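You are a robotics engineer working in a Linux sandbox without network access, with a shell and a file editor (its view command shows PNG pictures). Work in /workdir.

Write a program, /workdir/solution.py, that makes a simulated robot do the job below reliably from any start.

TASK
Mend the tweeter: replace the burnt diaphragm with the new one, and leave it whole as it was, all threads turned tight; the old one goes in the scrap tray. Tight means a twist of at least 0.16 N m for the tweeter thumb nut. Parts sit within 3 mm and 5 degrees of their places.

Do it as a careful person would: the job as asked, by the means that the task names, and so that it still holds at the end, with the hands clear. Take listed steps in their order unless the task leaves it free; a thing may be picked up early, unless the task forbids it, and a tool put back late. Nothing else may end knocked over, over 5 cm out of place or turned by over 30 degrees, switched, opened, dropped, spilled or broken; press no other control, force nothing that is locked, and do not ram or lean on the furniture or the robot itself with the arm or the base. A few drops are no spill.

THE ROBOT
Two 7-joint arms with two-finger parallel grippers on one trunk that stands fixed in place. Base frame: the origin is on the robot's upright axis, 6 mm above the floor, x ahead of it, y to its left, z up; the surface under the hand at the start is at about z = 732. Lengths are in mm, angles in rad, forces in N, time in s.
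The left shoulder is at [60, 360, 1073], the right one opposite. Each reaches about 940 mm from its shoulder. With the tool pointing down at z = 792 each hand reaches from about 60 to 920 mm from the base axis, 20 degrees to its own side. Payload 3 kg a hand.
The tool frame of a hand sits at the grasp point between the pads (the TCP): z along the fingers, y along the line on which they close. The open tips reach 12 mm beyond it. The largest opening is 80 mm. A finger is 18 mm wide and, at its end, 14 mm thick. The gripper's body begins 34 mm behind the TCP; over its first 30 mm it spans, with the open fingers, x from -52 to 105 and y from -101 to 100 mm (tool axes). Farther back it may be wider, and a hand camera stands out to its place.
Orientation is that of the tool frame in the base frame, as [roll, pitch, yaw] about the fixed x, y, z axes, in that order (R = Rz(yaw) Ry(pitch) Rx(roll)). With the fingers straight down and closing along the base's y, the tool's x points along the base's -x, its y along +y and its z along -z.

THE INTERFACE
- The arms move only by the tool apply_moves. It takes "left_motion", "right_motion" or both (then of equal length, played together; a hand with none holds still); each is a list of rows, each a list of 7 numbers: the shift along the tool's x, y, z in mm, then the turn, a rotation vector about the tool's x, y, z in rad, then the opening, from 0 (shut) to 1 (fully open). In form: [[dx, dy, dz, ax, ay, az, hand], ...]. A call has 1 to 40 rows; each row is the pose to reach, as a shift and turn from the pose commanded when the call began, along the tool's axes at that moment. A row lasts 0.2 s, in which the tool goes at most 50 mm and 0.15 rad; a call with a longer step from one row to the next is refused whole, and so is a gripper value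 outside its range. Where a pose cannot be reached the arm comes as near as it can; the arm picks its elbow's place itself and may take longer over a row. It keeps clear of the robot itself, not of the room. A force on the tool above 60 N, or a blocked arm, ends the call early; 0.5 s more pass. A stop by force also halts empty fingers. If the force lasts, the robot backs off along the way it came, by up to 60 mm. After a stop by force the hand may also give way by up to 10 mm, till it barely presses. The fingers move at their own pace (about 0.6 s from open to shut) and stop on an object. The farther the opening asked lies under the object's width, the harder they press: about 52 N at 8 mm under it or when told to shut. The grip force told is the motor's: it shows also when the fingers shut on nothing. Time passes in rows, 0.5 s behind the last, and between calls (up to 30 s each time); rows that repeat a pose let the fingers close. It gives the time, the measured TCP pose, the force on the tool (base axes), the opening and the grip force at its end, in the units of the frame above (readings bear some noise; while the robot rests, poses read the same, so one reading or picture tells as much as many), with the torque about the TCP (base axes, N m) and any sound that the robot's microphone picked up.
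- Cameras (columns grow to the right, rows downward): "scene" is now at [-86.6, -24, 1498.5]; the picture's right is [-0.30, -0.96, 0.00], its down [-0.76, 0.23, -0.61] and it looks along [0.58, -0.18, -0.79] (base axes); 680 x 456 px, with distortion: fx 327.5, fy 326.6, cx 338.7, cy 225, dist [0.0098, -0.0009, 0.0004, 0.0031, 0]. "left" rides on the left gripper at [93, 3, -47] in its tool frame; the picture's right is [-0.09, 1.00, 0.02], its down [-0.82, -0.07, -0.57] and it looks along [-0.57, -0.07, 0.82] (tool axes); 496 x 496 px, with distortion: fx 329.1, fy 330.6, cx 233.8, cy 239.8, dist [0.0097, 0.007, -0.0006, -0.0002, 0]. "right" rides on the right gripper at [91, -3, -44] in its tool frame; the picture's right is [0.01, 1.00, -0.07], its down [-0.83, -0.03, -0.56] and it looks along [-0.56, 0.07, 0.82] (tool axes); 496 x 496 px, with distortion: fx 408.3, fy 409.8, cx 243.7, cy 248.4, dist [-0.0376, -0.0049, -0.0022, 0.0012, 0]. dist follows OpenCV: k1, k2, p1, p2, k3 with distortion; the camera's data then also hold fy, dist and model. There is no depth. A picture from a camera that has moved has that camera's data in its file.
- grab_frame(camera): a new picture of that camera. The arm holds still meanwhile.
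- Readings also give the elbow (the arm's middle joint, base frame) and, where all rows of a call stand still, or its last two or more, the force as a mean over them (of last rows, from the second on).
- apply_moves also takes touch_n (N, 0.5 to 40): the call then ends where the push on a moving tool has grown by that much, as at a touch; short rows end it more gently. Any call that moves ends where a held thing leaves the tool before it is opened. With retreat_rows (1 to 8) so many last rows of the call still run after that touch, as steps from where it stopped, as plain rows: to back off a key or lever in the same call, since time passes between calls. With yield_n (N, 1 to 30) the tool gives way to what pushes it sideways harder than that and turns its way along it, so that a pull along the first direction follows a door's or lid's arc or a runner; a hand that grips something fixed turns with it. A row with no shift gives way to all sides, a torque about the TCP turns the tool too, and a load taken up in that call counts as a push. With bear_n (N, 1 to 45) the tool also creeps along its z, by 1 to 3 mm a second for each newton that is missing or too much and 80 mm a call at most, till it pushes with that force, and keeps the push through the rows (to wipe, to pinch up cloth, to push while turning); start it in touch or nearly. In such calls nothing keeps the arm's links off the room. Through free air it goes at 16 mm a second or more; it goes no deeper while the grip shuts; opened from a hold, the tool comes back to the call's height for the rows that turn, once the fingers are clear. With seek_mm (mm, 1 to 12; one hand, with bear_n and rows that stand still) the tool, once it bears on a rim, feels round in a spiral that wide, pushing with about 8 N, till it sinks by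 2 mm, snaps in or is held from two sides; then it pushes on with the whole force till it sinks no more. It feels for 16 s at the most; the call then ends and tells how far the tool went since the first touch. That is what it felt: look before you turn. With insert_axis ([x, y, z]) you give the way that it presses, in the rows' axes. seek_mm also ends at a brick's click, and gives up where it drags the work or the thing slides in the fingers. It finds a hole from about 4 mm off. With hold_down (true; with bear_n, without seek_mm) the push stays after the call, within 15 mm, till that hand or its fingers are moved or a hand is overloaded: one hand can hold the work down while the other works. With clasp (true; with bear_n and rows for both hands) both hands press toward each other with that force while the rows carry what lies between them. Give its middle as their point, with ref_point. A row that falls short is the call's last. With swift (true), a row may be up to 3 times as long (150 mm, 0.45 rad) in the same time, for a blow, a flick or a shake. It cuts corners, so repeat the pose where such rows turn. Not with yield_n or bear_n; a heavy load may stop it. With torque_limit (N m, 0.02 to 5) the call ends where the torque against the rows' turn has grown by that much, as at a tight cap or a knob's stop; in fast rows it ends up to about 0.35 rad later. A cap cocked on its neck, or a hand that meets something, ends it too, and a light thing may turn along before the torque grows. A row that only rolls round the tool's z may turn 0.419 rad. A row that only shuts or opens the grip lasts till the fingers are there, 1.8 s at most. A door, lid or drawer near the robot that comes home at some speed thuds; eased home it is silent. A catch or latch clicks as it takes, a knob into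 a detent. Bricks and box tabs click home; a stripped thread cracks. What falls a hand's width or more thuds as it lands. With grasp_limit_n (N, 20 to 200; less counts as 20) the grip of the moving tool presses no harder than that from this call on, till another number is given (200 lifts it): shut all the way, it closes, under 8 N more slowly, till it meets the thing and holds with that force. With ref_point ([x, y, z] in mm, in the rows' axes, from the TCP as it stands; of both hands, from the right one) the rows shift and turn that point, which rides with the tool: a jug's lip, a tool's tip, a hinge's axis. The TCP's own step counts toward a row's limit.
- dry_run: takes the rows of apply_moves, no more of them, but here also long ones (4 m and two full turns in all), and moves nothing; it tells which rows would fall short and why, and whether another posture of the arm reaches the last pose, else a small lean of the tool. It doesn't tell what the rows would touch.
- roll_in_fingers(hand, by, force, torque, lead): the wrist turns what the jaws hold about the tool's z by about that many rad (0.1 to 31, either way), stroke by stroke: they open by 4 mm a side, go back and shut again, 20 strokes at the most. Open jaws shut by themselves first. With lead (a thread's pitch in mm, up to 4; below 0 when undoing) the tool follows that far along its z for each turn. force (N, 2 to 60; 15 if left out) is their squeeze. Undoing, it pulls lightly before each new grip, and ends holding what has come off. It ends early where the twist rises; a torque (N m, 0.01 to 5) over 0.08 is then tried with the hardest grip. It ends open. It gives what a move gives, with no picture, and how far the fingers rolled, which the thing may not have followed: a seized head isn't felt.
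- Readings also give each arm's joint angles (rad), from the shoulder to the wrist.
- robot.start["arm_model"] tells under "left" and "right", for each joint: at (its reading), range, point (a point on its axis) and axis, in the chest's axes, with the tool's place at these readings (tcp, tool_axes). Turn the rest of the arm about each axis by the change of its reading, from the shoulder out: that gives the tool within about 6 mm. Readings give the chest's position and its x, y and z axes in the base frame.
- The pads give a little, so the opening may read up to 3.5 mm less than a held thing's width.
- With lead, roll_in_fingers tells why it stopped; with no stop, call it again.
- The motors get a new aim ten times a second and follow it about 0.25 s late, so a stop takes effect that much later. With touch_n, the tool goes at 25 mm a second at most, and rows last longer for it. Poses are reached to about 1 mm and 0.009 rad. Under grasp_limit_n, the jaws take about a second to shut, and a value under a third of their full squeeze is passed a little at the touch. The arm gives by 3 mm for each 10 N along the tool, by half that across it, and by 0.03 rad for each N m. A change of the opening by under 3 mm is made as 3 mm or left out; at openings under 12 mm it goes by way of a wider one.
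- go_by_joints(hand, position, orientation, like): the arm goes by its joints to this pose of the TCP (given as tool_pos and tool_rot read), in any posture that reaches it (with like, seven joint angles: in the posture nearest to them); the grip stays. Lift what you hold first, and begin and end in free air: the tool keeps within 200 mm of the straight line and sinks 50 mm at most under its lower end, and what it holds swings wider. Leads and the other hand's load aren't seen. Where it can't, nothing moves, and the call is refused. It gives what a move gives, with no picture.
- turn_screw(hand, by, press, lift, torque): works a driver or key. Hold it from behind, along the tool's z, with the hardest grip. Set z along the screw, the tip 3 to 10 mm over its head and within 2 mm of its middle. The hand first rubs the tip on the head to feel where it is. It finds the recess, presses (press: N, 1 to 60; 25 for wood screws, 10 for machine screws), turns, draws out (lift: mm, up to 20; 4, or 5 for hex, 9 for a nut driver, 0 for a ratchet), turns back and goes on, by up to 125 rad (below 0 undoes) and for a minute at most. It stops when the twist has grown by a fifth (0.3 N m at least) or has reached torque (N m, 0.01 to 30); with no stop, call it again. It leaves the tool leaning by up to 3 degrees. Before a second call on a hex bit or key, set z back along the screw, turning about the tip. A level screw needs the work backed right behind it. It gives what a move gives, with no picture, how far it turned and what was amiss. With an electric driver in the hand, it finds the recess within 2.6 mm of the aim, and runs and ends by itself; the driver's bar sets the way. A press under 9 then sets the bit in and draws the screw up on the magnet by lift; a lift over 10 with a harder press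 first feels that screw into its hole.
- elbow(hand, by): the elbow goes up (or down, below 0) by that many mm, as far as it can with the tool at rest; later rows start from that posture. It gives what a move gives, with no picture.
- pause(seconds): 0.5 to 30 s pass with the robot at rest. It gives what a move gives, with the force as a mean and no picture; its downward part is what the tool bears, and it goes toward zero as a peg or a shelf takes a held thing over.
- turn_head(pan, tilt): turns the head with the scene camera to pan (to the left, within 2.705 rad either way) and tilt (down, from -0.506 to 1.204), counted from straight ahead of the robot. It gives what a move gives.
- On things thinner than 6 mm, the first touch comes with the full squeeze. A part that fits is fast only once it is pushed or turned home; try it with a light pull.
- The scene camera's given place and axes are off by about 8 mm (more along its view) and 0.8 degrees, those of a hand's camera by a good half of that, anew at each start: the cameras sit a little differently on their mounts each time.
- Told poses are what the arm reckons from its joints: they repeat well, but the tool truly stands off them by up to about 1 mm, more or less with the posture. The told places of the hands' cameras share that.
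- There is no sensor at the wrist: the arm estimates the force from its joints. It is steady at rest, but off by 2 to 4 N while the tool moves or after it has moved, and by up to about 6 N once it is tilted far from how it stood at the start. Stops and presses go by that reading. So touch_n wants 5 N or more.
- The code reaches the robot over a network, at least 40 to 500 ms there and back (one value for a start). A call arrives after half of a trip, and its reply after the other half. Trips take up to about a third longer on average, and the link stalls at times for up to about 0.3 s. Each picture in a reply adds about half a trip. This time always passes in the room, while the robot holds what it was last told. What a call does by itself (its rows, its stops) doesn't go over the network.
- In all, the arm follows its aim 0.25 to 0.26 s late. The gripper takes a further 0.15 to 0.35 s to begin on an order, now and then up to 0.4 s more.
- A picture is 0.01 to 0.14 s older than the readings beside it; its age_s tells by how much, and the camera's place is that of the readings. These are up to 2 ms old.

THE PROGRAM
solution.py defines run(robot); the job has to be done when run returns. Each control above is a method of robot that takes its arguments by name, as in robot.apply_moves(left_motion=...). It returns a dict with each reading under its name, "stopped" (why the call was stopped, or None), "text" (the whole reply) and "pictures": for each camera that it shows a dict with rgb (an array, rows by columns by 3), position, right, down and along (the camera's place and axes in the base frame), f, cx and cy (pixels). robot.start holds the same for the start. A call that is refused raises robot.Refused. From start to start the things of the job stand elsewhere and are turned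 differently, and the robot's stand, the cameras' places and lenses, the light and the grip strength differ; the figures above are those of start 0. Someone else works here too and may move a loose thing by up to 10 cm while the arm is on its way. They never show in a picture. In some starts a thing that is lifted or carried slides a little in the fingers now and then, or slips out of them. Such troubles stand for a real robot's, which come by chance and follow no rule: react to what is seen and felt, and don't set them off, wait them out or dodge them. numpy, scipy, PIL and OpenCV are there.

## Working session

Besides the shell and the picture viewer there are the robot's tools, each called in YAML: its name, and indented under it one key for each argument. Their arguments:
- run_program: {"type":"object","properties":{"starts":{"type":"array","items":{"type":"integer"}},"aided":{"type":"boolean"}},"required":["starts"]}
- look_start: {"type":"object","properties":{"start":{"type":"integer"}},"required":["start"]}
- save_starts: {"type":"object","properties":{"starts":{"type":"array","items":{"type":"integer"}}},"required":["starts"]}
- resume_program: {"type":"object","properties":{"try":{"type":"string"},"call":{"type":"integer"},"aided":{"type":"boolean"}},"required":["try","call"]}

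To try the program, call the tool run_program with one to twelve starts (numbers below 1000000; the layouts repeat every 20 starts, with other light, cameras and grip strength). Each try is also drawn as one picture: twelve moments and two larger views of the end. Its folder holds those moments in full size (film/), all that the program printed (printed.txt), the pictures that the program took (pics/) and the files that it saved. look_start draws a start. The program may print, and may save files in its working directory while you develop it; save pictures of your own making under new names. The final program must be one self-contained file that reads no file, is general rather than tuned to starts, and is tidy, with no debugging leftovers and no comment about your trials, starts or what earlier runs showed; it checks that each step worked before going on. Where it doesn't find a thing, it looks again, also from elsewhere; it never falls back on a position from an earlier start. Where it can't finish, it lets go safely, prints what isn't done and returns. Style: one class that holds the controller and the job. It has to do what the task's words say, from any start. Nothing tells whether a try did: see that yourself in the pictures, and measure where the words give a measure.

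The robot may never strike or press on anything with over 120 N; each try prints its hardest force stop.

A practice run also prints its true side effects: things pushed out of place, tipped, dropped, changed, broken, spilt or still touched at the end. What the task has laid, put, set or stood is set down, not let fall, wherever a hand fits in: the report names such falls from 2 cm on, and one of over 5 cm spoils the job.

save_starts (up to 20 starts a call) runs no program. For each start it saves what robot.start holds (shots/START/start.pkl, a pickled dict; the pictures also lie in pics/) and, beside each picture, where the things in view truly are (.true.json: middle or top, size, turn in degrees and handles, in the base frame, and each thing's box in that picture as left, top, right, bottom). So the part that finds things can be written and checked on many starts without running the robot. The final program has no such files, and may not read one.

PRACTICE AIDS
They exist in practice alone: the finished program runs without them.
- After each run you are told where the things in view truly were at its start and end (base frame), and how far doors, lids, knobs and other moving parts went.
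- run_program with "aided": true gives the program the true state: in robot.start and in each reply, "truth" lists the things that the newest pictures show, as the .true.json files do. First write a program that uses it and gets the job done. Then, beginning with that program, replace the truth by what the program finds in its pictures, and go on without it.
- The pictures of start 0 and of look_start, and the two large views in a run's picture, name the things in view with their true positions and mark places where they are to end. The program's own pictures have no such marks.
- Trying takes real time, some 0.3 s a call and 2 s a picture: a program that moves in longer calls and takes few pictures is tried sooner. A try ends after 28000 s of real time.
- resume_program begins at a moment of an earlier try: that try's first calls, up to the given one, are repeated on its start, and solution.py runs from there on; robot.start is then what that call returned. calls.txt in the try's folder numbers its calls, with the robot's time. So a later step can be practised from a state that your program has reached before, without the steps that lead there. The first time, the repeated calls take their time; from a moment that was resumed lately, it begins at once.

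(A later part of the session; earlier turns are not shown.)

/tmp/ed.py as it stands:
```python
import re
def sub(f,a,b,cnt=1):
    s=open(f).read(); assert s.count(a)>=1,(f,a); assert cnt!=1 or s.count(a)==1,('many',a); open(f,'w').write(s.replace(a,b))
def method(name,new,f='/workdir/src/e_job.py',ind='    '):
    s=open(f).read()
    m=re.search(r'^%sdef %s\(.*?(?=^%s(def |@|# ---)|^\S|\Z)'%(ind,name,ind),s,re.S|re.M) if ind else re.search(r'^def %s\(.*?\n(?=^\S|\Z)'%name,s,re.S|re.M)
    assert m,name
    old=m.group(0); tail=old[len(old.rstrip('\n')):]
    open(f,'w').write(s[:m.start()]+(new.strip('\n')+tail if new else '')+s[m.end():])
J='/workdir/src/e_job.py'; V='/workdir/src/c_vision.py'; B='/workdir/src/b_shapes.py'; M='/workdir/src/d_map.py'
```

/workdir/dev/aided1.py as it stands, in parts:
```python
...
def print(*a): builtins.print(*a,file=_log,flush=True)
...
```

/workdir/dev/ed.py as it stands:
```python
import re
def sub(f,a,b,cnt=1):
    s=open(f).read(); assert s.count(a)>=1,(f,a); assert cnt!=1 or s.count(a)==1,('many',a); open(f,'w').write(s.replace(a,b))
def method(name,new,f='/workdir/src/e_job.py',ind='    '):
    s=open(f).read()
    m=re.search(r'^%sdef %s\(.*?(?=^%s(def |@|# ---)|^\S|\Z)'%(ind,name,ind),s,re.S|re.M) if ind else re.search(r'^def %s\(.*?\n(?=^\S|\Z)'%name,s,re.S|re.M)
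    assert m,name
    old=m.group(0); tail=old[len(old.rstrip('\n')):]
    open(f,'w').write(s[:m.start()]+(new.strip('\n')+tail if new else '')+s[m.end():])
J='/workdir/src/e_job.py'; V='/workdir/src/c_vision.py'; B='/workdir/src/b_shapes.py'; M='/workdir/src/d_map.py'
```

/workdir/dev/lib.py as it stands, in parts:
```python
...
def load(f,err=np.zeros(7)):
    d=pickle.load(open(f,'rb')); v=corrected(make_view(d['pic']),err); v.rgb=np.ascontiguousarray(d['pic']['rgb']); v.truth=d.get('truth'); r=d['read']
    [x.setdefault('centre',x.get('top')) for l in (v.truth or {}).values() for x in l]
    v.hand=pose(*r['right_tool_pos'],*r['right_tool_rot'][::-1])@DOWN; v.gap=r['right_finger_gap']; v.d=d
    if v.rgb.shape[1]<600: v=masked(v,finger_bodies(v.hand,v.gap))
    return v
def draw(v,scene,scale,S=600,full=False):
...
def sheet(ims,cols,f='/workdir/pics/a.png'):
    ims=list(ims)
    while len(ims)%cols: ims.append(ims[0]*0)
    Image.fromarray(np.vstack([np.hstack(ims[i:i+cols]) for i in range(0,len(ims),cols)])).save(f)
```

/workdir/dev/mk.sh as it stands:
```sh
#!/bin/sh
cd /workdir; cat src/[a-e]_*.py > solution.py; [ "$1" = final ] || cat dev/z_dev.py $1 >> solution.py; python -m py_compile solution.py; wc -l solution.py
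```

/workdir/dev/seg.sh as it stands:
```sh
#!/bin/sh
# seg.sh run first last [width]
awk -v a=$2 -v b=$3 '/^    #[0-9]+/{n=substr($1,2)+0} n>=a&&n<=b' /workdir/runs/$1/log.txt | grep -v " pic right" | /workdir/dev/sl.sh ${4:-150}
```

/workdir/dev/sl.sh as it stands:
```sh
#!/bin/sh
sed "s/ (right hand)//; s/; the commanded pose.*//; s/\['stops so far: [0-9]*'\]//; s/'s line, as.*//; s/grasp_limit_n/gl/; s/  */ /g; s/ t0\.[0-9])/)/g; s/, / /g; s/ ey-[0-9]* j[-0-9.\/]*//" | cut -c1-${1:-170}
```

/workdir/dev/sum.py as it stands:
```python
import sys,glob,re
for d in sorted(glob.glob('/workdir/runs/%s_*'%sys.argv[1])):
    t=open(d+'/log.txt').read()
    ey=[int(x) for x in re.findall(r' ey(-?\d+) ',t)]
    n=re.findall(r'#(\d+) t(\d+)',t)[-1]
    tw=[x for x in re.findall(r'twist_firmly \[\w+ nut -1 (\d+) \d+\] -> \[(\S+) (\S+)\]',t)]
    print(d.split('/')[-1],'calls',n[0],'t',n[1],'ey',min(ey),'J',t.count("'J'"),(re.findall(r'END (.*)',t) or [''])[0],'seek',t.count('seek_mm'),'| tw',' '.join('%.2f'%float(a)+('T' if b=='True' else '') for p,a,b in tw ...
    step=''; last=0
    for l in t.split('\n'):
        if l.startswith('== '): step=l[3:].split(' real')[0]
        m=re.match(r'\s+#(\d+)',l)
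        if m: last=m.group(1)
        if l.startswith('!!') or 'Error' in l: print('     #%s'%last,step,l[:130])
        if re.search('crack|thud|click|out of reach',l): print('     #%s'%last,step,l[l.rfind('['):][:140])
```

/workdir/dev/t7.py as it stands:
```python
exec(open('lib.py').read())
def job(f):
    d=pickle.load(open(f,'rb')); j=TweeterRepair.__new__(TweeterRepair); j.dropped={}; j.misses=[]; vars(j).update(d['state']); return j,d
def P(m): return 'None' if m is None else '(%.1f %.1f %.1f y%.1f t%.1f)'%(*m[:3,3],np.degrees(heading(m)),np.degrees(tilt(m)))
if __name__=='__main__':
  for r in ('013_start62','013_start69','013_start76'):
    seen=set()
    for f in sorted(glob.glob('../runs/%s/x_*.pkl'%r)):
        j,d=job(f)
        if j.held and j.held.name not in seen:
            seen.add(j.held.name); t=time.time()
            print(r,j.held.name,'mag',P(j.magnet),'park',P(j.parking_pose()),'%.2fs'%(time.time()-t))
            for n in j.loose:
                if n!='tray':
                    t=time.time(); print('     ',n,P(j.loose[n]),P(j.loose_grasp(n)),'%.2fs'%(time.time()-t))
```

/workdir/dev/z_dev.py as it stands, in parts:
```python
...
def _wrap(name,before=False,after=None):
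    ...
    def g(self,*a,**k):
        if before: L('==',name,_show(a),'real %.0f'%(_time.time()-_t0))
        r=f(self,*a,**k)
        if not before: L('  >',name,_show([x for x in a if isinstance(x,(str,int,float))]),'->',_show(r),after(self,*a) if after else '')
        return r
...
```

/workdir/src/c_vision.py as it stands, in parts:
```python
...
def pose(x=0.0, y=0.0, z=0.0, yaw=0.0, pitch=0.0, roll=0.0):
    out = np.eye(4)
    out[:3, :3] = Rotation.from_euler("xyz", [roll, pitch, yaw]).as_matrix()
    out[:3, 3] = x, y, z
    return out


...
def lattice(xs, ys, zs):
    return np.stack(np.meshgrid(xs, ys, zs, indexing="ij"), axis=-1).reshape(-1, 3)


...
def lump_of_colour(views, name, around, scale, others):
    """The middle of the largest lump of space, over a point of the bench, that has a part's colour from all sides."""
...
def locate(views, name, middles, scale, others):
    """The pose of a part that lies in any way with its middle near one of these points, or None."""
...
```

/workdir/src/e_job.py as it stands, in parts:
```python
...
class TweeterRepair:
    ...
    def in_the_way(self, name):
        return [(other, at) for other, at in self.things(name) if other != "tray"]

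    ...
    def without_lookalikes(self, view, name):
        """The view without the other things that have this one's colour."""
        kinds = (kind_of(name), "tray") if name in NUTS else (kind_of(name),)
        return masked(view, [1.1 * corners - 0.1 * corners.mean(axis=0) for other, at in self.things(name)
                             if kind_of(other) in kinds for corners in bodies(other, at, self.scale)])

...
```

```bash
cd /workdir && sed -i "s/twist_firmly \\\\\[\\\\w+ nut -1 (\\\\d+) \\\\d+\\\\\] -> \\\\\[(\\\\S+) (\\\\S+)\\\\\]/XX/" dev/sum.py; grep -n "twist_firmly" runs/014_start67/log.txt | cut -c1-120; grep -n "TRUE mag\|^== screw" runs/014_start67/log.txt | cut -c1-60 | tail -50 | paste - - -; grep -n findall dev/sum.py
```

```text
60:  > twist_firmly [first nut 1 5 2] -> [0.010 False] 
164:  > twist_firmly [second nut 1 5 2] -> [-0.010 False] 
535:  > twist_firmly [first nut -1 6 8] -> [0.050 False] 
569:  > twist_firmly [first nut -1 8] -> [-0.030 False] 
602:  > twist_firmly [first nut -1 8] -> [0.030 False] 
635:  > twist_firmly [first nut -1 8] -> [0.180 False] 
646:  > twist_firmly [first nut -1 8] -> [0.130 False] 
657:  > twist_firmly [first nut -1 8] -> [0.170 False] 
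668:  > twist_firmly [first nut -1 8] -> [0.200 False] 
678:  > twist_firmly [first nut -1 8] -> [0.210 False] 
691:  > twist_firmly [first nut -1 8] -> [0.290 True] 
795:  > twist_firmly [second nut -1 6 8] -> [-0.010 False] 
829:  > twist_firmly [second nut -1 8] -> [0.020 False] 
864:  > twist_firmly [second nut -1 8] -> [0.010 False] 
897:  > twist_firmly [second nut -1 8] -> [-0.000 False] 
930:  > twist_firmly [second nut -1 8] -> [0.130 False] 
964:  > twist_firmly [second nut -1 8] -> [-0.050 False] 
989:  > twist_firmly [second nut -1 8] -> [0.190 False] 
999:  > twist_firmly [second nut -1 8] -> [0.240 False] 
1010:  > twist_firmly [second nut -1 8] -> [0.290 False] 
67:        TRUE mag[523 -145 744 y-123 t0] cov[523 -145 778 	72:        TRUE mag[523 -145 744 y-122 t0] cov[523 -144 778 	98:        TRUE mag[523 -145 744 y-123 t0] nut[546 -109 789 
154:        TRUE mag[523 -145 744 y-122 t0] nut[758 -137 744	166:        TRUE mag[523 -144 744 y-123 t0] cov[523 -144 778	181:        TRUE mag[523 -145 744 y-122 t0] nut[758 -137 744
186:        TRUE mag[523 -144 744 y-122 t0] nut[758 -137 744	196:        TRUE mag[523 -145 744 y-122 t0] nut[758 -137 744	423:== screw_on [first nut] real 630
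463:        TRUE mag[523 -144 744 y-122 t0] nut[545 -109 789	471:        TRUE mag[523 -145 744 y-123 t0] new[523 -145 778	539:        TRUE mag[523 -144 744 y-123 t0]
634:        TRUE mag[522 -144 744 y-123 t0] cov[523 -144 778	637:        TRUE mag[523 -144 744 y-124 t0]	640:        TRUE mag[523 -143 744 y-125 t0] cov[523 -143 778
645:        TRUE mag[522 -143 744 y-125 t0] new[522 -144 778	648:        TRUE mag[522 -144 744 y-124 t0] cov[522 -143 778	651:        TRUE mag[522 -142 744 y-127 t0] cov[522 -141 778
656:        TRUE mag[521 -142 744 y-127 t0] cov[522 -142 778	659:        TRUE mag[521 -142 744 y-126 t0] cov[521 -142 778	662:        TRUE mag[521 -142 744 y-128 t0] cov[521 -141 778
667:        TRUE mag[520 -142 744 y-128 t0] cov[520 -142 778	672:        TRUE mag[520 -141 744 y-128 t0] cov[521 -141 778	677:        TRUE mag[520 -142 744 y-128 t0] cov[520 -141 778
680:        TRUE mag[519 -142 744 y-128 t0] cov[520 -142 778	683:        TRUE mag[520 -141 744 y-130 t0] cov[520 -140 778	685:        TRUE mag[517 -137 744 y-137 t0] cov[517 -137 778
690:        TRUE mag[515 -138 744 y-137 t0] cov[516 -137 778	692:== screw_on [second nut] real 1022	729:        TRUE mag[515 -137 744 y-137 t0] nut[546 -109 784
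737:        TRUE mag[516 -137 744 y-137 t0] nut[546 -108 784	742:        TRUE mag[515 -137 744 y-137 t0] nut[546 -109 784	747:        TRUE mag[515 -138 744 y-137 t0] new[515 -138 778
752:        TRUE mag[515 -137 744 y-137 t0] new[515 -138 778	753:        TRUE mag[515 -137 744 y-138 t0]	758:        TRUE mag[515 -138 744 y-138 t0] cov[515 -137 778
763:        TRUE mag[515 -138 744 y-137 t0] cov[516 -137 778	787:        TRUE mag[516 -138 744 y-137 t0] nut[547 -109 784	794:        TRUE mag[515 -137 744 y-138 t0] new[515 -138 778
797:        TRUE mag[516 -137 744 y-137 t0] nut[547 -109 784	828:        TRUE mag[516 -137 744 y-138 t0] new[515 -138 778	833:        TRUE mag[516 -137 744 y-137 t0]
866:        TRUE mag[516 -137 744 y-138 t0] new[515 -138 778	978:        TRUE mag[517 -136 744 y-138 t0] cov[517 -136 778	988:        TRUE mag[517 -137 744 y-138 t0] nut[548 -108 784
991:        TRUE mag[516 -137 744 y-139 t0] new[516 -137 778	994:        TRUE mag[518 -137 744 y-141 t0] cov[519 -136 778	1004:        TRUE mag[520 -137 744 y-144 t0] cov[521 -137 77
1009:        TRUE mag[519 -138 744 y-144 t0] cov[520 -138 77	1073:        TRUE mag[520 -138 744 y-144 t0] cov[520 -137 77	
4:    ey=[int(x) for x in re.findall(r' ey(-?\d+) ',t)]
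5:    n=re.findall(r'#(\d+) t(\d+)',t)[-1]
6:    tw=[x for x in re.findall(r'XX',t)]
7:    print(d.split('/')[-1],'calls',n[0],'t',n[1],'ey',min(ey),'J',t.count("'J'"),(re.findall(r'END (.*)',t) or [''])[0],'seek',t.count('seek_mm'),'| tw',' '.join('%.2f'%float(a)+('T' if b=='True' else '') for p,a,b in tw))
```

```bash
cd /workdir && python - <<'E'
exec(open('/workdir/dev/ed.py').read())
sub('dev/sum.py',"r'XX'",r"r'twist_firmly \[(\w+) nut -1[ \d]+\] -> \[(\S+) (\S+)\]'")
sub('dev/z_dev.py',"isinstance(x,(str,int,float))","isinstance(x,(str,int,float,np.integer))")
E
sed -n 625,691p runs/014_start67/log.txt | grep -v " pic right" | grep -v "> tw " | dev/sl.sh 150; echo; sed -n 975,1010p runs/014_start67/log.txt | grep -v " pic right" | grep -v "> tw " | dev/sl.sh 150;  python dev/sum.py 014 | grep calls | cut -c1-220
```

```text
 > watch_nut [first nut] -> 0.005 RISE 0.74
 #308 t681 4 (545.9 -108.8 812.5 y22.8) F [-4.9 -1.7 12.2] Mz 0.06 g 19.5 37.1 
 TRUE nut[546 -109 784 y125 t0] [679 -152 744 y160 t0]
 #309 t683 4 (546.4 -108.5 812.3 y11.6) F [-2.0 0.1 11.2] Mz 0.13 g 19.5 36.8 
 TRUE cov[524 -143 778 y-123 t0] new[523 -144 778 y126 t0] nut[546 -109 784 y116 t0] [679 -152 744 y160 t0]
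 > watch_nut [first nut] -> -0.010 RISE 0.70
 #311 t686 3 (545.8 -109.1 813.2 y11.6) F [-0.5 0.0 0.8] Mz -0.05 g 27.3 0.0 
 TRUE mag[522 -144 744 y-123 t0] cov[523 -144 778 y-123 t0] new[523 -145 778 y126 t0]
 > twist_firmly [first nut -1 8] -> [0.180 False] 
 #312 t689 7 {'gl': 42} (546.0 -109.6 812.7 y102.4) F [1.8 -0.1 -0.3] Mz -0.06 g 19.5 37.1 
 TRUE mag[523 -144 744 y-124 t0]
 #313 t690 2 (546.1 -109.6 812.7 y102.3) F [-4.7 -3.5 14.8] Mz -0.09 g 19.2 37.0 
 #314 t692 4 (546.6 -108.9 812.3 y91.3) F [-0.7 -0.4 12.9] Mz 0.15 g 19.5 37.2 
 TRUE mag[523 -143 744 y-125 t0] cov[523 -143 778 y-124 t0] new[523 -144 778 y124 t0] nut[547 -109 784 y108 t0] [679 -152 744 y160 t0]
 > watch_nut [first nut] -> -0.025 RISE 0.57
 #316 t695 3 (545.6 -108.5 812.4 y91.1) F [-0.4 0.5 0.8] Mz 0.02 g 27.3 0.1 
 TRUE mag[522 -143 744 y-125 t0] new[522 -144 778 y124 t0] nut[546 -109 784 y108 t0] [679 -152 744 y160 t0]
 > twist_firmly [first nut -1 8] -> [0.130 False] 
 #317 t697 4 {'gl': 42} (545.5 -109.2 812.4 y101.0) F [0.3 0.0 1.2] Mz 0.03 g 19.5 36.4 
 TRUE mag[522 -144 744 y-124 t0] cov[522 -143 778 y-124 t0] new[522 -144 778 y125 t0] nut[545 -109 784 y108 t0] [679 -152 744 y160 t0]
 #318 t699 2 (545.6 -109.2 812.4 y101.0) F [-4.7 -2.9 14.9] Mz -0.01 g 19.5 37.2 
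 #319 t700 4 (546.9 -109.0 812.0 y90.1) F [-1.2 -2.3 13.6] Mz 0.2 g 19.5 35.4 
 TRUE mag[522 -142 744 y-127 t0] cov[522 -141 778 y-126 t0] new[522 -142 778 y123 t0] nut[547 -108 784 y105 t0] [679 -152 744 y160 t0]
 > watch_nut [first nut] -> -0.031 RISE 0.53
 #321 t703 3 (545.6 -108.7 812.0 y89.5) F [0.3 -0.2 1.1] Mz 0.03 g 27.3 0.0 
 TRUE mag[521 -142 744 y-127 t0] cov[522 -142 778 y-126 t0] new[522 -143 778 y122 t0]
 > twist_firmly [first nut -1 8] -> [0.170 False] 
 #322 t706 4 {'gl': 42} (546.0 -109.1 813.6 y99.4) F [0.2 0.5 3.7] Mz -0.04 g 19.5 36.5 
 TRUE mag[521 -142 744 y-126 t0] cov[521 -142 778 y-126 t0] new[521 -143 778 y123 t0] nut[546 -108 784 y105 t0] [679 -152 744 y160 t0]
 #323 t707 2 (546.1 -109.0 813.5 y99.4) F [-3.7 -1.8 14.8] Mz -0.06 g 19.5 36.6 
 #324 t709 4 (546.7 -108.8 812.2 y88.4) F [-1.9 -1.4 13.6] Mz 0.2 g 19.5 35.5 
 TRUE mag[521 -142 744 y-128 t0] cov[521 -141 778 y-127 t0] new[521 -142 778 y121 t0] nut[547 -108 784 y104 t0] [679 -152 744 y160 t0]
 > watch_nut [first nut] -> -0.018 RISE 0.58
 #326 t711 3 (545.9 -108.8 812.3 y87.8) F [0.3 -0.2 1.0] Mz 0.0 g 27.3 0.1 
 TRUE mag[520 -142 744 y-128 t0] cov[520 -142 778 y-127 t0] new[521 -142 778 y122 t0] nut[546 -109 784 y104 t0] [679 -152 744 y160 t0]
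 > twist_firmly [first nut -1 8] -> [0.200 False] 
 #327 t714 4 {'gl': 42} (546.0 -108.9 813.1 y98.6) F [0.6 -0.3 0.4] Mz 0.04 g 19.8 36.4 
 #328 t715 2 (546.1 -108.9 813.1 y98.6) F [-4.6 -3.4 14.2] Mz -0.05 g 19.5 36.4 
 #329 t717 4 (546.5 -108.4 812.4 y87.5) F [-0.6 0.1 8.7] Mz 0.16 g 19.5 35.5 
 TRUE mag[520 -141 744 y-128 t0] cov[521 -141 778 y-128 t0] new[521 -142 778 y121 t0] nut[546 -108 784 y103 t0] [679 -152 744 y160 t0]
 > watch_nut [first nut] -> -0.012 RISE 0.59
 #331 t719 3 (545.8 -109.0 813.4 y87.2) F [0.1 0.9 -0.1] Mz -0.05 g 27.3 0.0 
 TRUE mag[520 -142 744 y-128 t0] cov[520 -141 778 y-128 t0] new[520 -142 778 y121 t0] nut[546 -109 784 y103 t0] [679 -152 744 y160 t0]
 > twist_firmly [first nut -1 8] -> [0.210 False] 
 #332 t722 4 {'gl': 42} (545.7 -108.7 812.2 y97.7) F [2.5 2.4 0.3] Mz -0.01 g 19.5 36.6 
 TRUE mag[519 -142 744 y-128 t0] cov[520 -142 778 y-128 t0]
 #333 t723 2 (545.7 -108.8 812.2 y97.6) F [-2.7 -0.6 13.6] Mz 0.03 g 19.5 37.0 
 #334 t725 4 (546.8 -109.2 812.0 y86.5) F [0.1 -1.7 12.7] Mz 0.22 g 19.5 34.6 
 TRUE mag[520 -141 744 y-130 t0] cov[520 -140 778 y-130 t0] new[520 -141 778 y119 t0] nut[547 -109 784 y101 t0] [679 -152 744 y160 t0]
 #335 t727 4 (547.4 -109.0 812.1 y75.2) F [1.2 -4.0 13.1] Mz 0.27 g 19.5 34.9 
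 TRUE mag[517 -137 744 y-137 t0] cov[517 -137 778 y-136 t0] new[517 -138 778 y112 t0] nut[548 -108 784 y92 t0] [679 -152 744 y160 t0]
 > watch_nut [first nut] -> -0.149 RISE 0.53
 #337 t729 3 (545.1 -109.2 811.9 y74.6) F [0.6 -0.3 -0.1] Mz -0.02 g 27.3 0.0 
 TRUE mag[515 -138 744 y-137 t0] cov[516 -137 778 y-137 t0] new[516 -138 778 y112 t0] nut[546 -109 784 y92 t0] [679 -152 744 y160 t0]
 > twist_firmly [first nut -1 8] -> [0.290 True] 

 #465 t976 4 (484.2 -165.2 812.1 y54.1) F [-5.4 -2.3 15.6] Mz -0.12 g 19.5 36.5 
 TRUE nut[548 -109 784 y91 t0] [485 -165 784 y36 t0]
 #466 t978 4 (484.7 -164.9 812.1 y42.5) F [-4.9 0.6 15.8] Mz 0.08 g 19.5 36.9 
 TRUE mag[517 -136 744 y-138 t0] cov[517 -136 778 y-138 t0] new[517 -137 778 y111 t0] nut[548 -108 784 y91 t0] [485 -164 784 y25 t0]
 > watch_nut [second nut] -> -0.004 RISE 0.14
 #468 t981 4 (484.7 -164.7 811.9 y31.8) F [-4.7 -0.2 15.4] Mz 0.24 g 19.5 36.6 
 TRUE nut[548 -108 784 y91 t0] [485 -164 784 y15 t0]
 > watch_nut [second nut] -> 0.002 RISE 0.12
 #470 t984 3 (484.5 -165.9 812.0 y31.1) F [0.0 -0.2 0.1] Mz 0.05 g 27.3 0.0 
 TRUE mag[517 -137 744 y-138 t0] nut[548 -108 784 y91 t0] [485 -165 784 y15 t0]
 > twist_firmly [second nut -1 8] -> [0.190 False] 
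 #471 t986 6 {'gl': 42} (484.7 -165.8 812.2 y87.3) F [-0.4 -0.3 1.1] Mz 0.06 g 19.5 37.4 
 TRUE mag[516 -137 744 y-139 t0] new[516 -137 778 y110 t0] nut[548 -109 784 y91 t0] [485 -165 784 y15 t0]
 #472 t988 2 (484.8 -165.8 812.1 y87.4) F [-4.8 -2.9 16.0] Mz -0.02 g 19.5 36.9 
 #473 t989 4 (485.5 -164.4 811.9 y76.5) F [-3.3 -1.2 14.5] Mz 0.25 g 19.5 36.6 
 TRUE mag[518 -137 744 y-141 t0] cov[519 -136 778 y-140 t0] new[518 -137 778 y108 t0] nut[551 -110 784 y89 t0] [486 -163 784 y5 t0]
 > watch_nut [second nut] -> -0.043 RISE 0.29
 #475 t992 3 (485.2 -165.9 811.9 y76.2) F [0.3 0.0 0.3] Mz 0.01 g 27.3 0.0 
 > twist_firmly [second nut -1 8] -> [0.240 False] 
 #476 t995 4 {'gl': 42} (485.5 -163.0 812.7 y84.9) F [-0.7 -0.1 0.3] Mz 0.06 g 19.5 36.4 
 TRUE cov[519 -136 778 y-141 t0] nut[551 -110 784 y88 t0] [485 -163 784 y4 t0]
 #477 t996 2 (485.5 -163.0 812.7 y84.9) F [-5.2 -2.5 15.8] Mz 0.0 g 19.5 36.1 
 #478 t998 4 (486.4 -161.4 812.1 y73.8) F [-0.2 1.4 13.3] Mz 0.3 g 19.5 36.5 
 TRUE mag[520 -137 744 y-144 t0] cov[521 -137 778 y-144 t0] new[520 -137 778 y105 t0] nut[555 -112 784 y85 t0] [486 -162 784 y0 t0]
 > watch_nut [second nut] -> -0.058 RISE 0.29
 #480 t1000 3 (485.3 -162.3 812.0 y73.4) F [-0.1 1.0 0.5] Mz 0.01 g 27.3 0.1 
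 TRUE mag[519 -138 744 y-144 t0] cov[520 -138 778 y-144 t0] new[519 -138 778 y105 t0] nut[553 -113 784 y85 t0] [485 -163 784 y0 t0]
 > twist_firmly [second nut -1 8] -> [0.290 False] 
014_start60 calls 520 t 937 ey -360 J 12 real 1267 cpu 57 seek 0 | tw 0.12 0.02 0.24 0.24 0.02 -0.06 -0.02 0.06 0.09 0.01 0.30 0.36
014_start61 calls 536 t 1165 ey -354 J 12 real 1541 cpu 52 seek 0 | tw 0.05 -0.03 0.10 -0.01 -0.02 -0.15 0.02 0.10 0.20 0.39 0.03 0.11 0.16 0.42 0.55
014_start64 calls 437 t 851 ey -396 J 8 real 1140 cpu 43 seek 0 | tw 0.06 0.02 0.06 0.42 0.51 -0.00 0.01 0.04 -0.00 -0.03 0.38 0.39
014_start65 calls 543 t 989 ey -359 J 7 real 1417 cpu 60 seek 0 | tw 0.05 0.05 0.17 0.17 0.29 0.27 0.03 -0.00 0.07 -0.07 0.08 0.25 0.27
014_start67 calls 533 t 1078 ey -361 J 7 real 1600 cpu 55 seek 0 | tw 0.05 -0.03 0.03 0.18 0.13 0.17 0.20 0.21 0.29T -0.01 0.02 0.01 -0.00 0.13 -0.05 0.19 0.24 0.29
014_start68 calls 458 t 930 ey -348 J 4 real 1311 cpu 47 seek 0 | tw -0.00 -0.00 -0.01 -0.01 0.06 -0.03 0.27 0.48 0.01 -0.01 -0.02 0.30 0.30
014_start71 calls 514 t 921 ey -371 J 8 real 1218 cpu 55 seek 0 | tw -0.03 -0.00 -0.18 0.23 0.33 -0.00 0.06 0.11 0.12 -0.21 -0.05 0.19 0.46 0.40
014_start73 calls 607 t 1048 ey -420 J 29 real 1076 cpu 315 seek 0 | tw 
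```

```bash
cd /workdir && dev/seg.sh 014_start61 400 428 135 | cut -c1-135; echo ......; dev/seg.sh 014_start61 462 490 150 | grep -v "see_held\|see_loose"
```

```text
 #400 t919 3 (615.0 -12.3 806.9 y113.9) F [1.1 -1.6 0.4] Mz 0.03 g 26.8 0.2 
 > twist_firmly [first nut -1 8] -> [0.200 False] 
 #401 t923 7 {'gl': 42} (614.3 -12.3 806.6 y-158.7) F [0.0 -2.0 1.3] Mz 0.22 g 19.6 36.2 
 TRUE mag[576 5 738 y-25 t0] cov[576 5 772 y-25 t0] new[576 5 772 y-84 t0] nut[648 -88 738 y35 t0] [614 -12 778 y149 t0]
 #402 t924 2 (614.3 -12.3 806.6 y-158.8) F [-4.4 -5.0 12.6] Mz 0.19 g 19.6 37.0 
 #403 t926 4 (615.5 -12.1 806.0 y-169.4) F [-1.1 -3.7 11.3] Mz 0.38 g 19.4 36.4 
 #404 t928 4 (616.7 -12.3 806.0 y179.3) F [0.2 -3.9 11.0] Mz 0.34 g 19.6 37.9 
 TRUE mag[576 6 738 y-25 t0] new[576 6 772 y-84 t0] nut[648 -88 738 y35 t0] [614 -12 778 y148 t0]
 > tw (575.5 5.5 772.2 y-25.5) 1.00 cov(-0.1 -0.5 0.0)0.86 fir(0.0 0.0 -0.0)0.99
 > watch_nut [first nut] -> -0.022 RISE -0.02
 #406 t930 4 (617.0 -12.9 805.8 y167.1) F [3.0 -1.2 10.6] Mz 0.16 g 19.4 36.3 
 #407 t932 4 (616.7 -13.4 805.8 y156.6) F [0.6 -5.2 12.2] Mz 0.32 g 19.6 36.8 
 TRUE mag[576 6 738 y-26 t0] cov[576 6 772 y-26 t0] nut[648 -88 738 y35 t0] [614 -12 778 y147 t0]
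 > tw (576.0 5.9 772.2 y-26.1) 0.88 cov(-0.2 -0.4 0.0)0.85 fir(-0.0 0.0 -0.1)0.94
 > watch_nut [first nut] -> -0.011 RISE -0.09
 #409 t935 4 (616.3 -14.0 806.2 y144.7) F [0.6 -5.2 12.1] Mz 0.38 g 19.6 37.9 
 TRUE cov[575 6 772 y-26 t0] new[576 6 772 y-85 t0]
 #410 t937 4 (615.5 -13.9 805.9 y133.1) F [-2.4 -6.3 12.5] Mz 0.32 g 19.4 36.7 
 TRUE nut[648 -88 738 y35 t0] [614 -12 778 y146 t0]
 > tw (575.8 6.1 772.2 y-25.9) 0.93 cov(-0.2 -0.5 0.0)0.89 fir(0.0 0.0 0.0)0.97
 > watch_nut [first nut] -> 0.004 RISE 0.02
 #412 t940 4 (615.0 -13.5 806.1 y122.1) F [-6.0 -6.3 14.6] Mz 0.35 g 19.4 36.4 
 TRUE mag[577 10 738 y-30 t0] cov[576 10 772 y-30 t0] new[577 10 772 y-89 t0] nut[648 -88 738 y35 t0] [614 -11 778 y142 t0]
 #413 t941 4 (614.4 -12.3 806.0 y110.6) F [-3.4 -4.8 13.5] Mz 0.49 g 19.6 37.6 
 TRUE mag[580 17 738 y-38 t0] cov[580 16 772 y-38 t0] new[580 17 772 y-97 t0] nut[648 -88 738 y35 t0] [614 -10 778 y133 t0]
 TRUE cov[580 16 772 y-39 t0] nut[648 -88 738 y35 t0] [613 -10 778 y133 t0]
 > tw NONE
!! SETBACK the fingers lost the first nut
 #415 t945 2 (614.3 -12.3 805.9 y110.2) F [1.2 -1.3 1.5] Mz 0.14 g 28.6 0.0 
 TRUE cov[580 17 772 y-39 t0] nut[648 -88 738 y35 t0] [613 -9 778 y133 t0]
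== screw_on [first nut] real 1306
 #416 t949 7 {'gl': 20} (615.0 -12.4 800.9 y-160.3) F [3.0 -0.8 -0.2] Mz 0.22 g 0.0 18.0 
 TRUE mag[567 12 738 y-45 t0] cov[567 11 772 y-45 t0] new[567 12 772 y-103 t0] nut[648 -88 738 y35 t0] [597 -18 778 y127 t0]
 > tw (567.3 11.2 772.2 y-28.6) 0.97 cov(-0.1 -0.3 0.0)0.69
!! SETBACK the fingers lost the first nut
 #418 t952 2 (614.5 -12.1 800.7 y-160.3) F [0.6 -0.7 -0.1] Mz 0.19 g 10.0 0.2 
 TRUE cov[566 11 772 y-45 t0]
== screw_on [first nut] real 1318
== reach [first nut 8 0.800] real 1318
 #419 t954 5 (614.8 -12.3 897.6 y-160.2) F [0.4 -1.1 -0.8] Mz -0.01 g 10.0 0.1 
 #420 t956 1 (613.6 -12.2 896.5 y-160.3) F [0.4 -1.0 -0.2] Mz 0.11 g 10.0 0.1 
 > tw (567.3 11.6 772.2 y-45.0) 0.90 cov(-0.4 -0.6 0.0)0.90 fir(-0.0 -0.0 0.2)0.97
 #422 t959 3 (596.6 -18.6 897.7 y-179.2) F [0.3 -1.4 1.2] Mz 0.09 g 10.0 0.0 
 > tw (567.3 11.4 772.2 y-45.0) 0.95 cov(-0.4 -0.5 0.0)0.88 fir(-0.0 0.0 0.3)0.94
 #424 t962 1 (597.7 -17.7 896.6 y-179.0) F [0.4 -1.5 1.0] Mz 0.02 g 28.0 0.0 
 #425 t963 3 (596.5 -18.2 842.7 y-179.5) F [0.4 -1.6 0.4] Mz 0.16 g 28.0 0.1 
 > tw (566.6 11.5 772.2 y-45.1) 0.73 cov(-0.1 -0.3 0.0)0.87 fir(0.0 0.0 -0.4)0.96
 #427 t968 12 {'touch_n': 8} (597.5 -18.6 806.2 y-179.0) F [-0.6 -0.8 0.4] Mz -0.09 g 28.0 0.1 
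 #428 t970 4 {'gl': 20} (597.4 -18.6 806.5 y-179.1) F [-0.1 -0.5 0.6] Mz -0.08 g 20.0 16.4 
 TRUE cov[567 11 772 y-45 t0]
......
 #462 t1032 4 (597.3 -19.1 805.8 y157.4) F [1.9 -5.7 11.3] Mz 0.62 g 19.6 34.8 
 TRUE mag[566 13 738 y-46 t0] cov[565 13 772 y-47 t0] new[566 13 772 y-105 t0] nut[648 -88 738 y35 t0] [595 -18 778 y117 t0]
 > tw (565.0 12.4 772.2 y-46.5) 0.85 cov(-0.3 -0.3 0.0)0.87 fir(0.0 -0.0 -0.2)1.00
 > watch_nut [first nut] -> -0.005 RISE -0.18
 #464 t1035 3 (594.7 -18.1 805.9 y156.7) F [0.8 -0.5 0.8] Mz 0.07 g 27.6 0.0 
 TRUE mag[565 13 738 y-47 t0] new[565 13 772 y-105 t0] nut[648 -88 738 y35 t0] [594 -18 778 y117 t0]
 > twist_firmly [first nut -1 8] -> [0.550 False] 
== screw_on [second nut] real 1436
== put_on [second nut] real 1436
== take [second nut] real 1436
== reach [second nut] real 1436
 #465 t1038 5 (594.7 -17.2 896.9 y156.7) F [0.2 0.1 0.7] Mz -0.03 g 27.6 0.0 
 #466 t1040 5 (628.0 -61.1 897.7 y121.6) F [-0.9 -0.7 0.7] Mz 0.12 g 27.6 0.0 
 #467 t1041 3 (648.0 -88.2 898.8 y100.5) F [0.6 -1.2 1.3] Mz 0.22 g 27.6 0.0 
 #469 t1044 4 (648.1 -88.0 897.0 y131.3) F [0.2 -1.0 0.5] Mz -0.01 g 34.4 0.0 
 #470 t1046 5 (646.8 -87.6 802.2 y130.6) F [0.4 -0.7 1.8] Mz 0.12 g 34.4 0.0 
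 #472 t1050 12 {'touch_n': 8} (648.4 -88.2 768.4 y130.6) F [1.0 -0.9 1.2] Mz 0.2 g 34.4 0.1 
 #473 t1053 2 {'gl': 40} (648.2 -88.3 768.0 y130.6) F [0.9 -0.8 1.6] Mz 0.2 g 19.6 32.4 
 #475 t1056 7 (648.1 -88.2 784.3 y130.6) F [1.2 -1.2 0.0] Mz 0.06 g 19.6 32.8 
 TRUE nut[648 -88 755 y35 t0] [594 -18 778 y117 t0]
 #476 t1058 5 (648.0 -88.5 870.5 y130.6) F [0.9 -1.5 -1.2] Mz 0.11 g 19.6 32.3 
 TRUE nut[648 -88 841 y35 t0] [594 -18 778 y117 t0]
 > lift [second nut] -> None {name:second nut gap:19.600 scale:1.011 pose:(0.7 0.1 -29.5 y135.2)}
 #477 t1060 5 (568.8 5.3 872.5 y165.4) F [1.1 -1.7 0.1] Mz 0.08 g 19.6 32.6 
 TRUE nut[568 5 843 y69 t0] [594 -18 778 y117 t0]
 #478 t1061 2 (536.2 42.6 872.1 y179.6) F [1.8 -1.4 0.1] Mz -0.12 g 19.6 32.3 
 TRUE nut[536 43 842 y84 t0] [594 -18 778 y117 t0]
 TRUE nut[536 43 843 y83 t1] [594 -18 778 y117 t0]
 > tw (565.2 12.9 772.2 y-46.8) 0.95 cov(-0.5 -0.6 0.0)0.91 fir(0.1 0.0 0.3)1.00
 #480 t1064 1 (537.6 43.7 872.1 y179.0) F [1.4 -0.9 0.2] Mz -0.06 g 19.6 32.2 
 TRUE nut[537 44 842 y83 t0] [594 -18 778 y117 t0]
 #481 t1065 2 (536.7 43.8 836.4 y179.0) F [0.0 -1.0 0.0] Mz -0.03 g 19.6 32.5 
 TRUE nut[537 44 807 y83 t0] [594 -18 778 y117 t0]
 TRUE nut[537 44 806 y83 t0] [594 -18 778 y117 t0]
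 > tw (564.9 12.7 772.2 y-46.9) 0.86 cov(-0.4 -0.6 0.0)0.91 fir(0.1 0.0 0.3)0.78
 #483 t1068 5 {'touch_n': 8} (537.4 43.4 824.1 y179.0) F [0.9 -1.5 0.5] Mz 0.09 g 19.6 32.0 
 TRUE nut[537 44 794 y83 t0] [594 -18 778 y117 t0]
 #484 t1073 34 {'touch_n': 8} (537.1 43.7 813.3 y179.0) F [0.1 -2.2 1.0] Mz -0.11 g 19.6 32.6 stopped in row 20 TOUCH's li ["stopped in row 20: the fo
 TRUE nut[536 44 784 y83 t0] [594 -18 778 y116 t0]
 > feel_down [6] -> 6.354 
 #485 t1075 2 (538.0 43.7 813.2 y179.0) F [0.6 -1.9 1.3] Mz 0.03 g 28.8 0.1 
 #486 t1078 4 {'gl': 20} (538.0 43.9 812.3 y179.0) F [0.4 -1.7 1.6] Mz 0.12 g 20.0 16.6 
 > tw (564.8 12.9 772.2 y-46.9) 0.96 cov(-0.3 -0.4 0.0)0.91 fir(0.0 0.0 0.7)0.40 sec(-0.0 0.0 6.3)0.92
 > watch_nut [second nut] -> -0.002 RISE 6.29
 #488 t1089 28 {'gl': 20} (536.9 43.4 813.4 y86.7) F [-2.8 -1.5 1.0] Mz 0.02 g 19.6 16.0 
 TRUE mag[566 13 738 y-47 t0] new[566 13 772 y-106 t0] nut[537 44 783 y162 t0] [594 -18 778 y116 t0]
 > tw (565.1 13.4 772.2 y-47.4) 0.91 cov(-0.3 -0.4 0.0)0.91 fir(0.0 0.0 0.8)0.75 sec(-0.0 -0.0 5.8)0.98
!! SETBACK the tweeter turns along with the second nut
 #490 t1092 2 (537.9 43.0 813.0 y87.2) F [1.2 -0.8 0.4] Mz 0.12 g 28.8 0.0 
== screw_on [second nut] real 1488
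== reach [cover] real 1488
```

```bash
cd /workdir && dev/seg.sh 014_start73 62 125 170 | grep -v "see_held" | grep -v "^ #[0-9]* t[0-9]* [1-5] (" 
```

```text
 TRUE nut[552 -146 836 y7 t3] [528 -101 772 y-105 t0]
 TRUE nut[556 -218 732 y-16 t0] [528 -101 772 y-105 t0]
!! SETBACK the first nut slipped from the fingers
== take_off [first nut] real 223
== take [first nut] real 223
== reach [first nut] real 223
== hunt [first nut] real 223
 > inspect [first nut] -> True (array([ 552.5 -248.7]) '(556.5 -218.3 732.2 y120.0)')
 > see_loose [first nut] -> (555.8 -218.4 732.2 y120.0) 
 TRUE nut[521 -150 732 y-16 t0] [528 -101 772 y-105 t0]
 TRUE nut[512 -135 732 y-16 t0] [528 -101 772 y-105 t0]
 > see_loose [first nut] -> None 
!! SETBACK the first nut is no longer where it was
== take_off [first nut] real 244
== take [first nut] real 244
== reach [first nut] real 244
== hunt [first nut] real 244
 TRUE nut[511 -132 732 y-16 t0] [528 -101 772 y-105 t0]
 #83 t168 0 {'J': 1} (557.0 -259.5 981.9 y30.2 t7.4) F [-0.3 -1.0 0.8] Mz -0.27 g 33.7 0.1 
 > inspect [first nut] -> False (array([ 512. -132.]) 'None')
 > inspect [first nut] -> False (array([ 687.88 -192.47]) 'None')
 > inspect [first nut] -> False (array([ 924. -408.]) 'None')
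 #122 t234 0 {'J': 1} (726.1 -347.9 935.8 y79.9) F [-1.1 -0.4 -0.9] Mz -0.11 g 79.9 0.1 
```

```bash
cd /workdir/dev && cat > show.py <<'E'
exec(open('t7.py').read().split("if __name__")[0])
r=sys.argv[1]; ims=[]
for n in sys.argv[2:]:
    d=pickle.load(open('../runs/%s/x_%03d.pkl'%(r,int(n)),'rb')); im=np.ascontiguousarray(d['pic']['rgb']); im=cv2.resize(im,(496,496)); cv2.putText(im,n,(5,20),0,0.7,(255,255,255),2); ims.append(im)
sheet(ims,3)
E
ls ../runs/014_start73/x_0[6-9]*; python show.py 014_start73 $(ls ../runs/014_start73/ | grep -o "x_0[6-8][0-9]" | cut -c3- | awk '$1>63' | head -6)
```

```text
../runs/014_start73/x_068.pkl
../runs/014_start73/x_071.pkl
../runs/014_start73/x_074.pkl
../runs/014_start73/x_077.pkl
../runs/014_start73/x_080.pkl
../runs/014_start73/x_085.pkl
../runs/014_start73/x_087.pkl
../runs/014_start73/x_089.pkl
../runs/014_start73/x_092.pkl
../runs/014_start73/x_095.pkl
../runs/014_start73/x_098.pkl
```

View /workdir/pics/a.png

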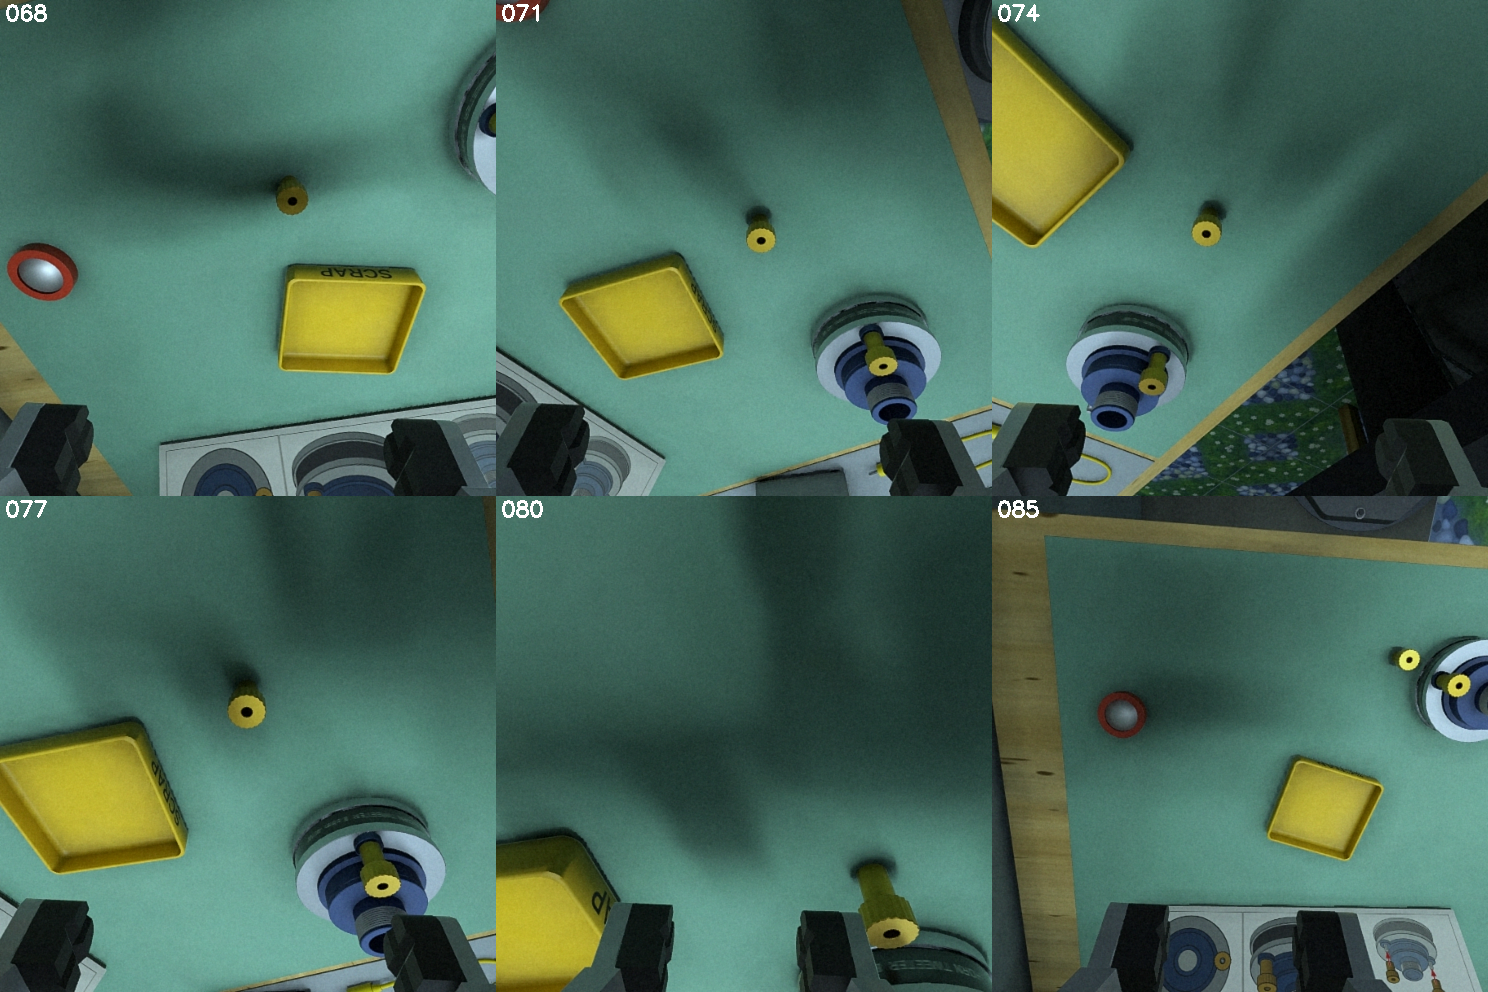

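```bash
cd /workdir/dev && cat > t8.py <<'E'
exec(open('t7.py').read().split("if __name__")[0])
def insp(r,ns,name,place,show=True):
    j,d=job('../runs/%s/x_%03d.pkl'%(r,ns[0]))
    views=[load('../runs/%s/x_%03d.pkl'%(r,n),j.lens) for n in ns]
    others, steps = j.in_the_way(name), np.arange(-9, 10, 3.0)
    plain=[j.without_lookalikes(v,name) for v in views]
    m=lump_of_colour(plain,name,[*place,j.bench],j.scale,others); print('lump',m)
    t=time.time(); at=None if m is None else locate(views,name,m+lattice(steps,steps,steps),j.scale,others); print(P(at),time.time()-t)
    if show:
        a=at if at is not None else pose(*place,j.bench)
        sheet([draw(v,[(name,a)],j.scale,496,True) for v in plain]+[draw(v,[(name,a)],j.scale,496) for v in plain],3)
    return j,views,at
if __name__=='__main__': insp(sys.argv[1],list(map(int,sys.argv[2].split(','))),sys.argv[3],list(map(float,sys.argv[4:6])))
E
python t8.py 014_start73 92,95,98 "first nut" 512 -132
```

```text
lump [ 414.15 -109.7   739.05]
None 3.227468252182007
```

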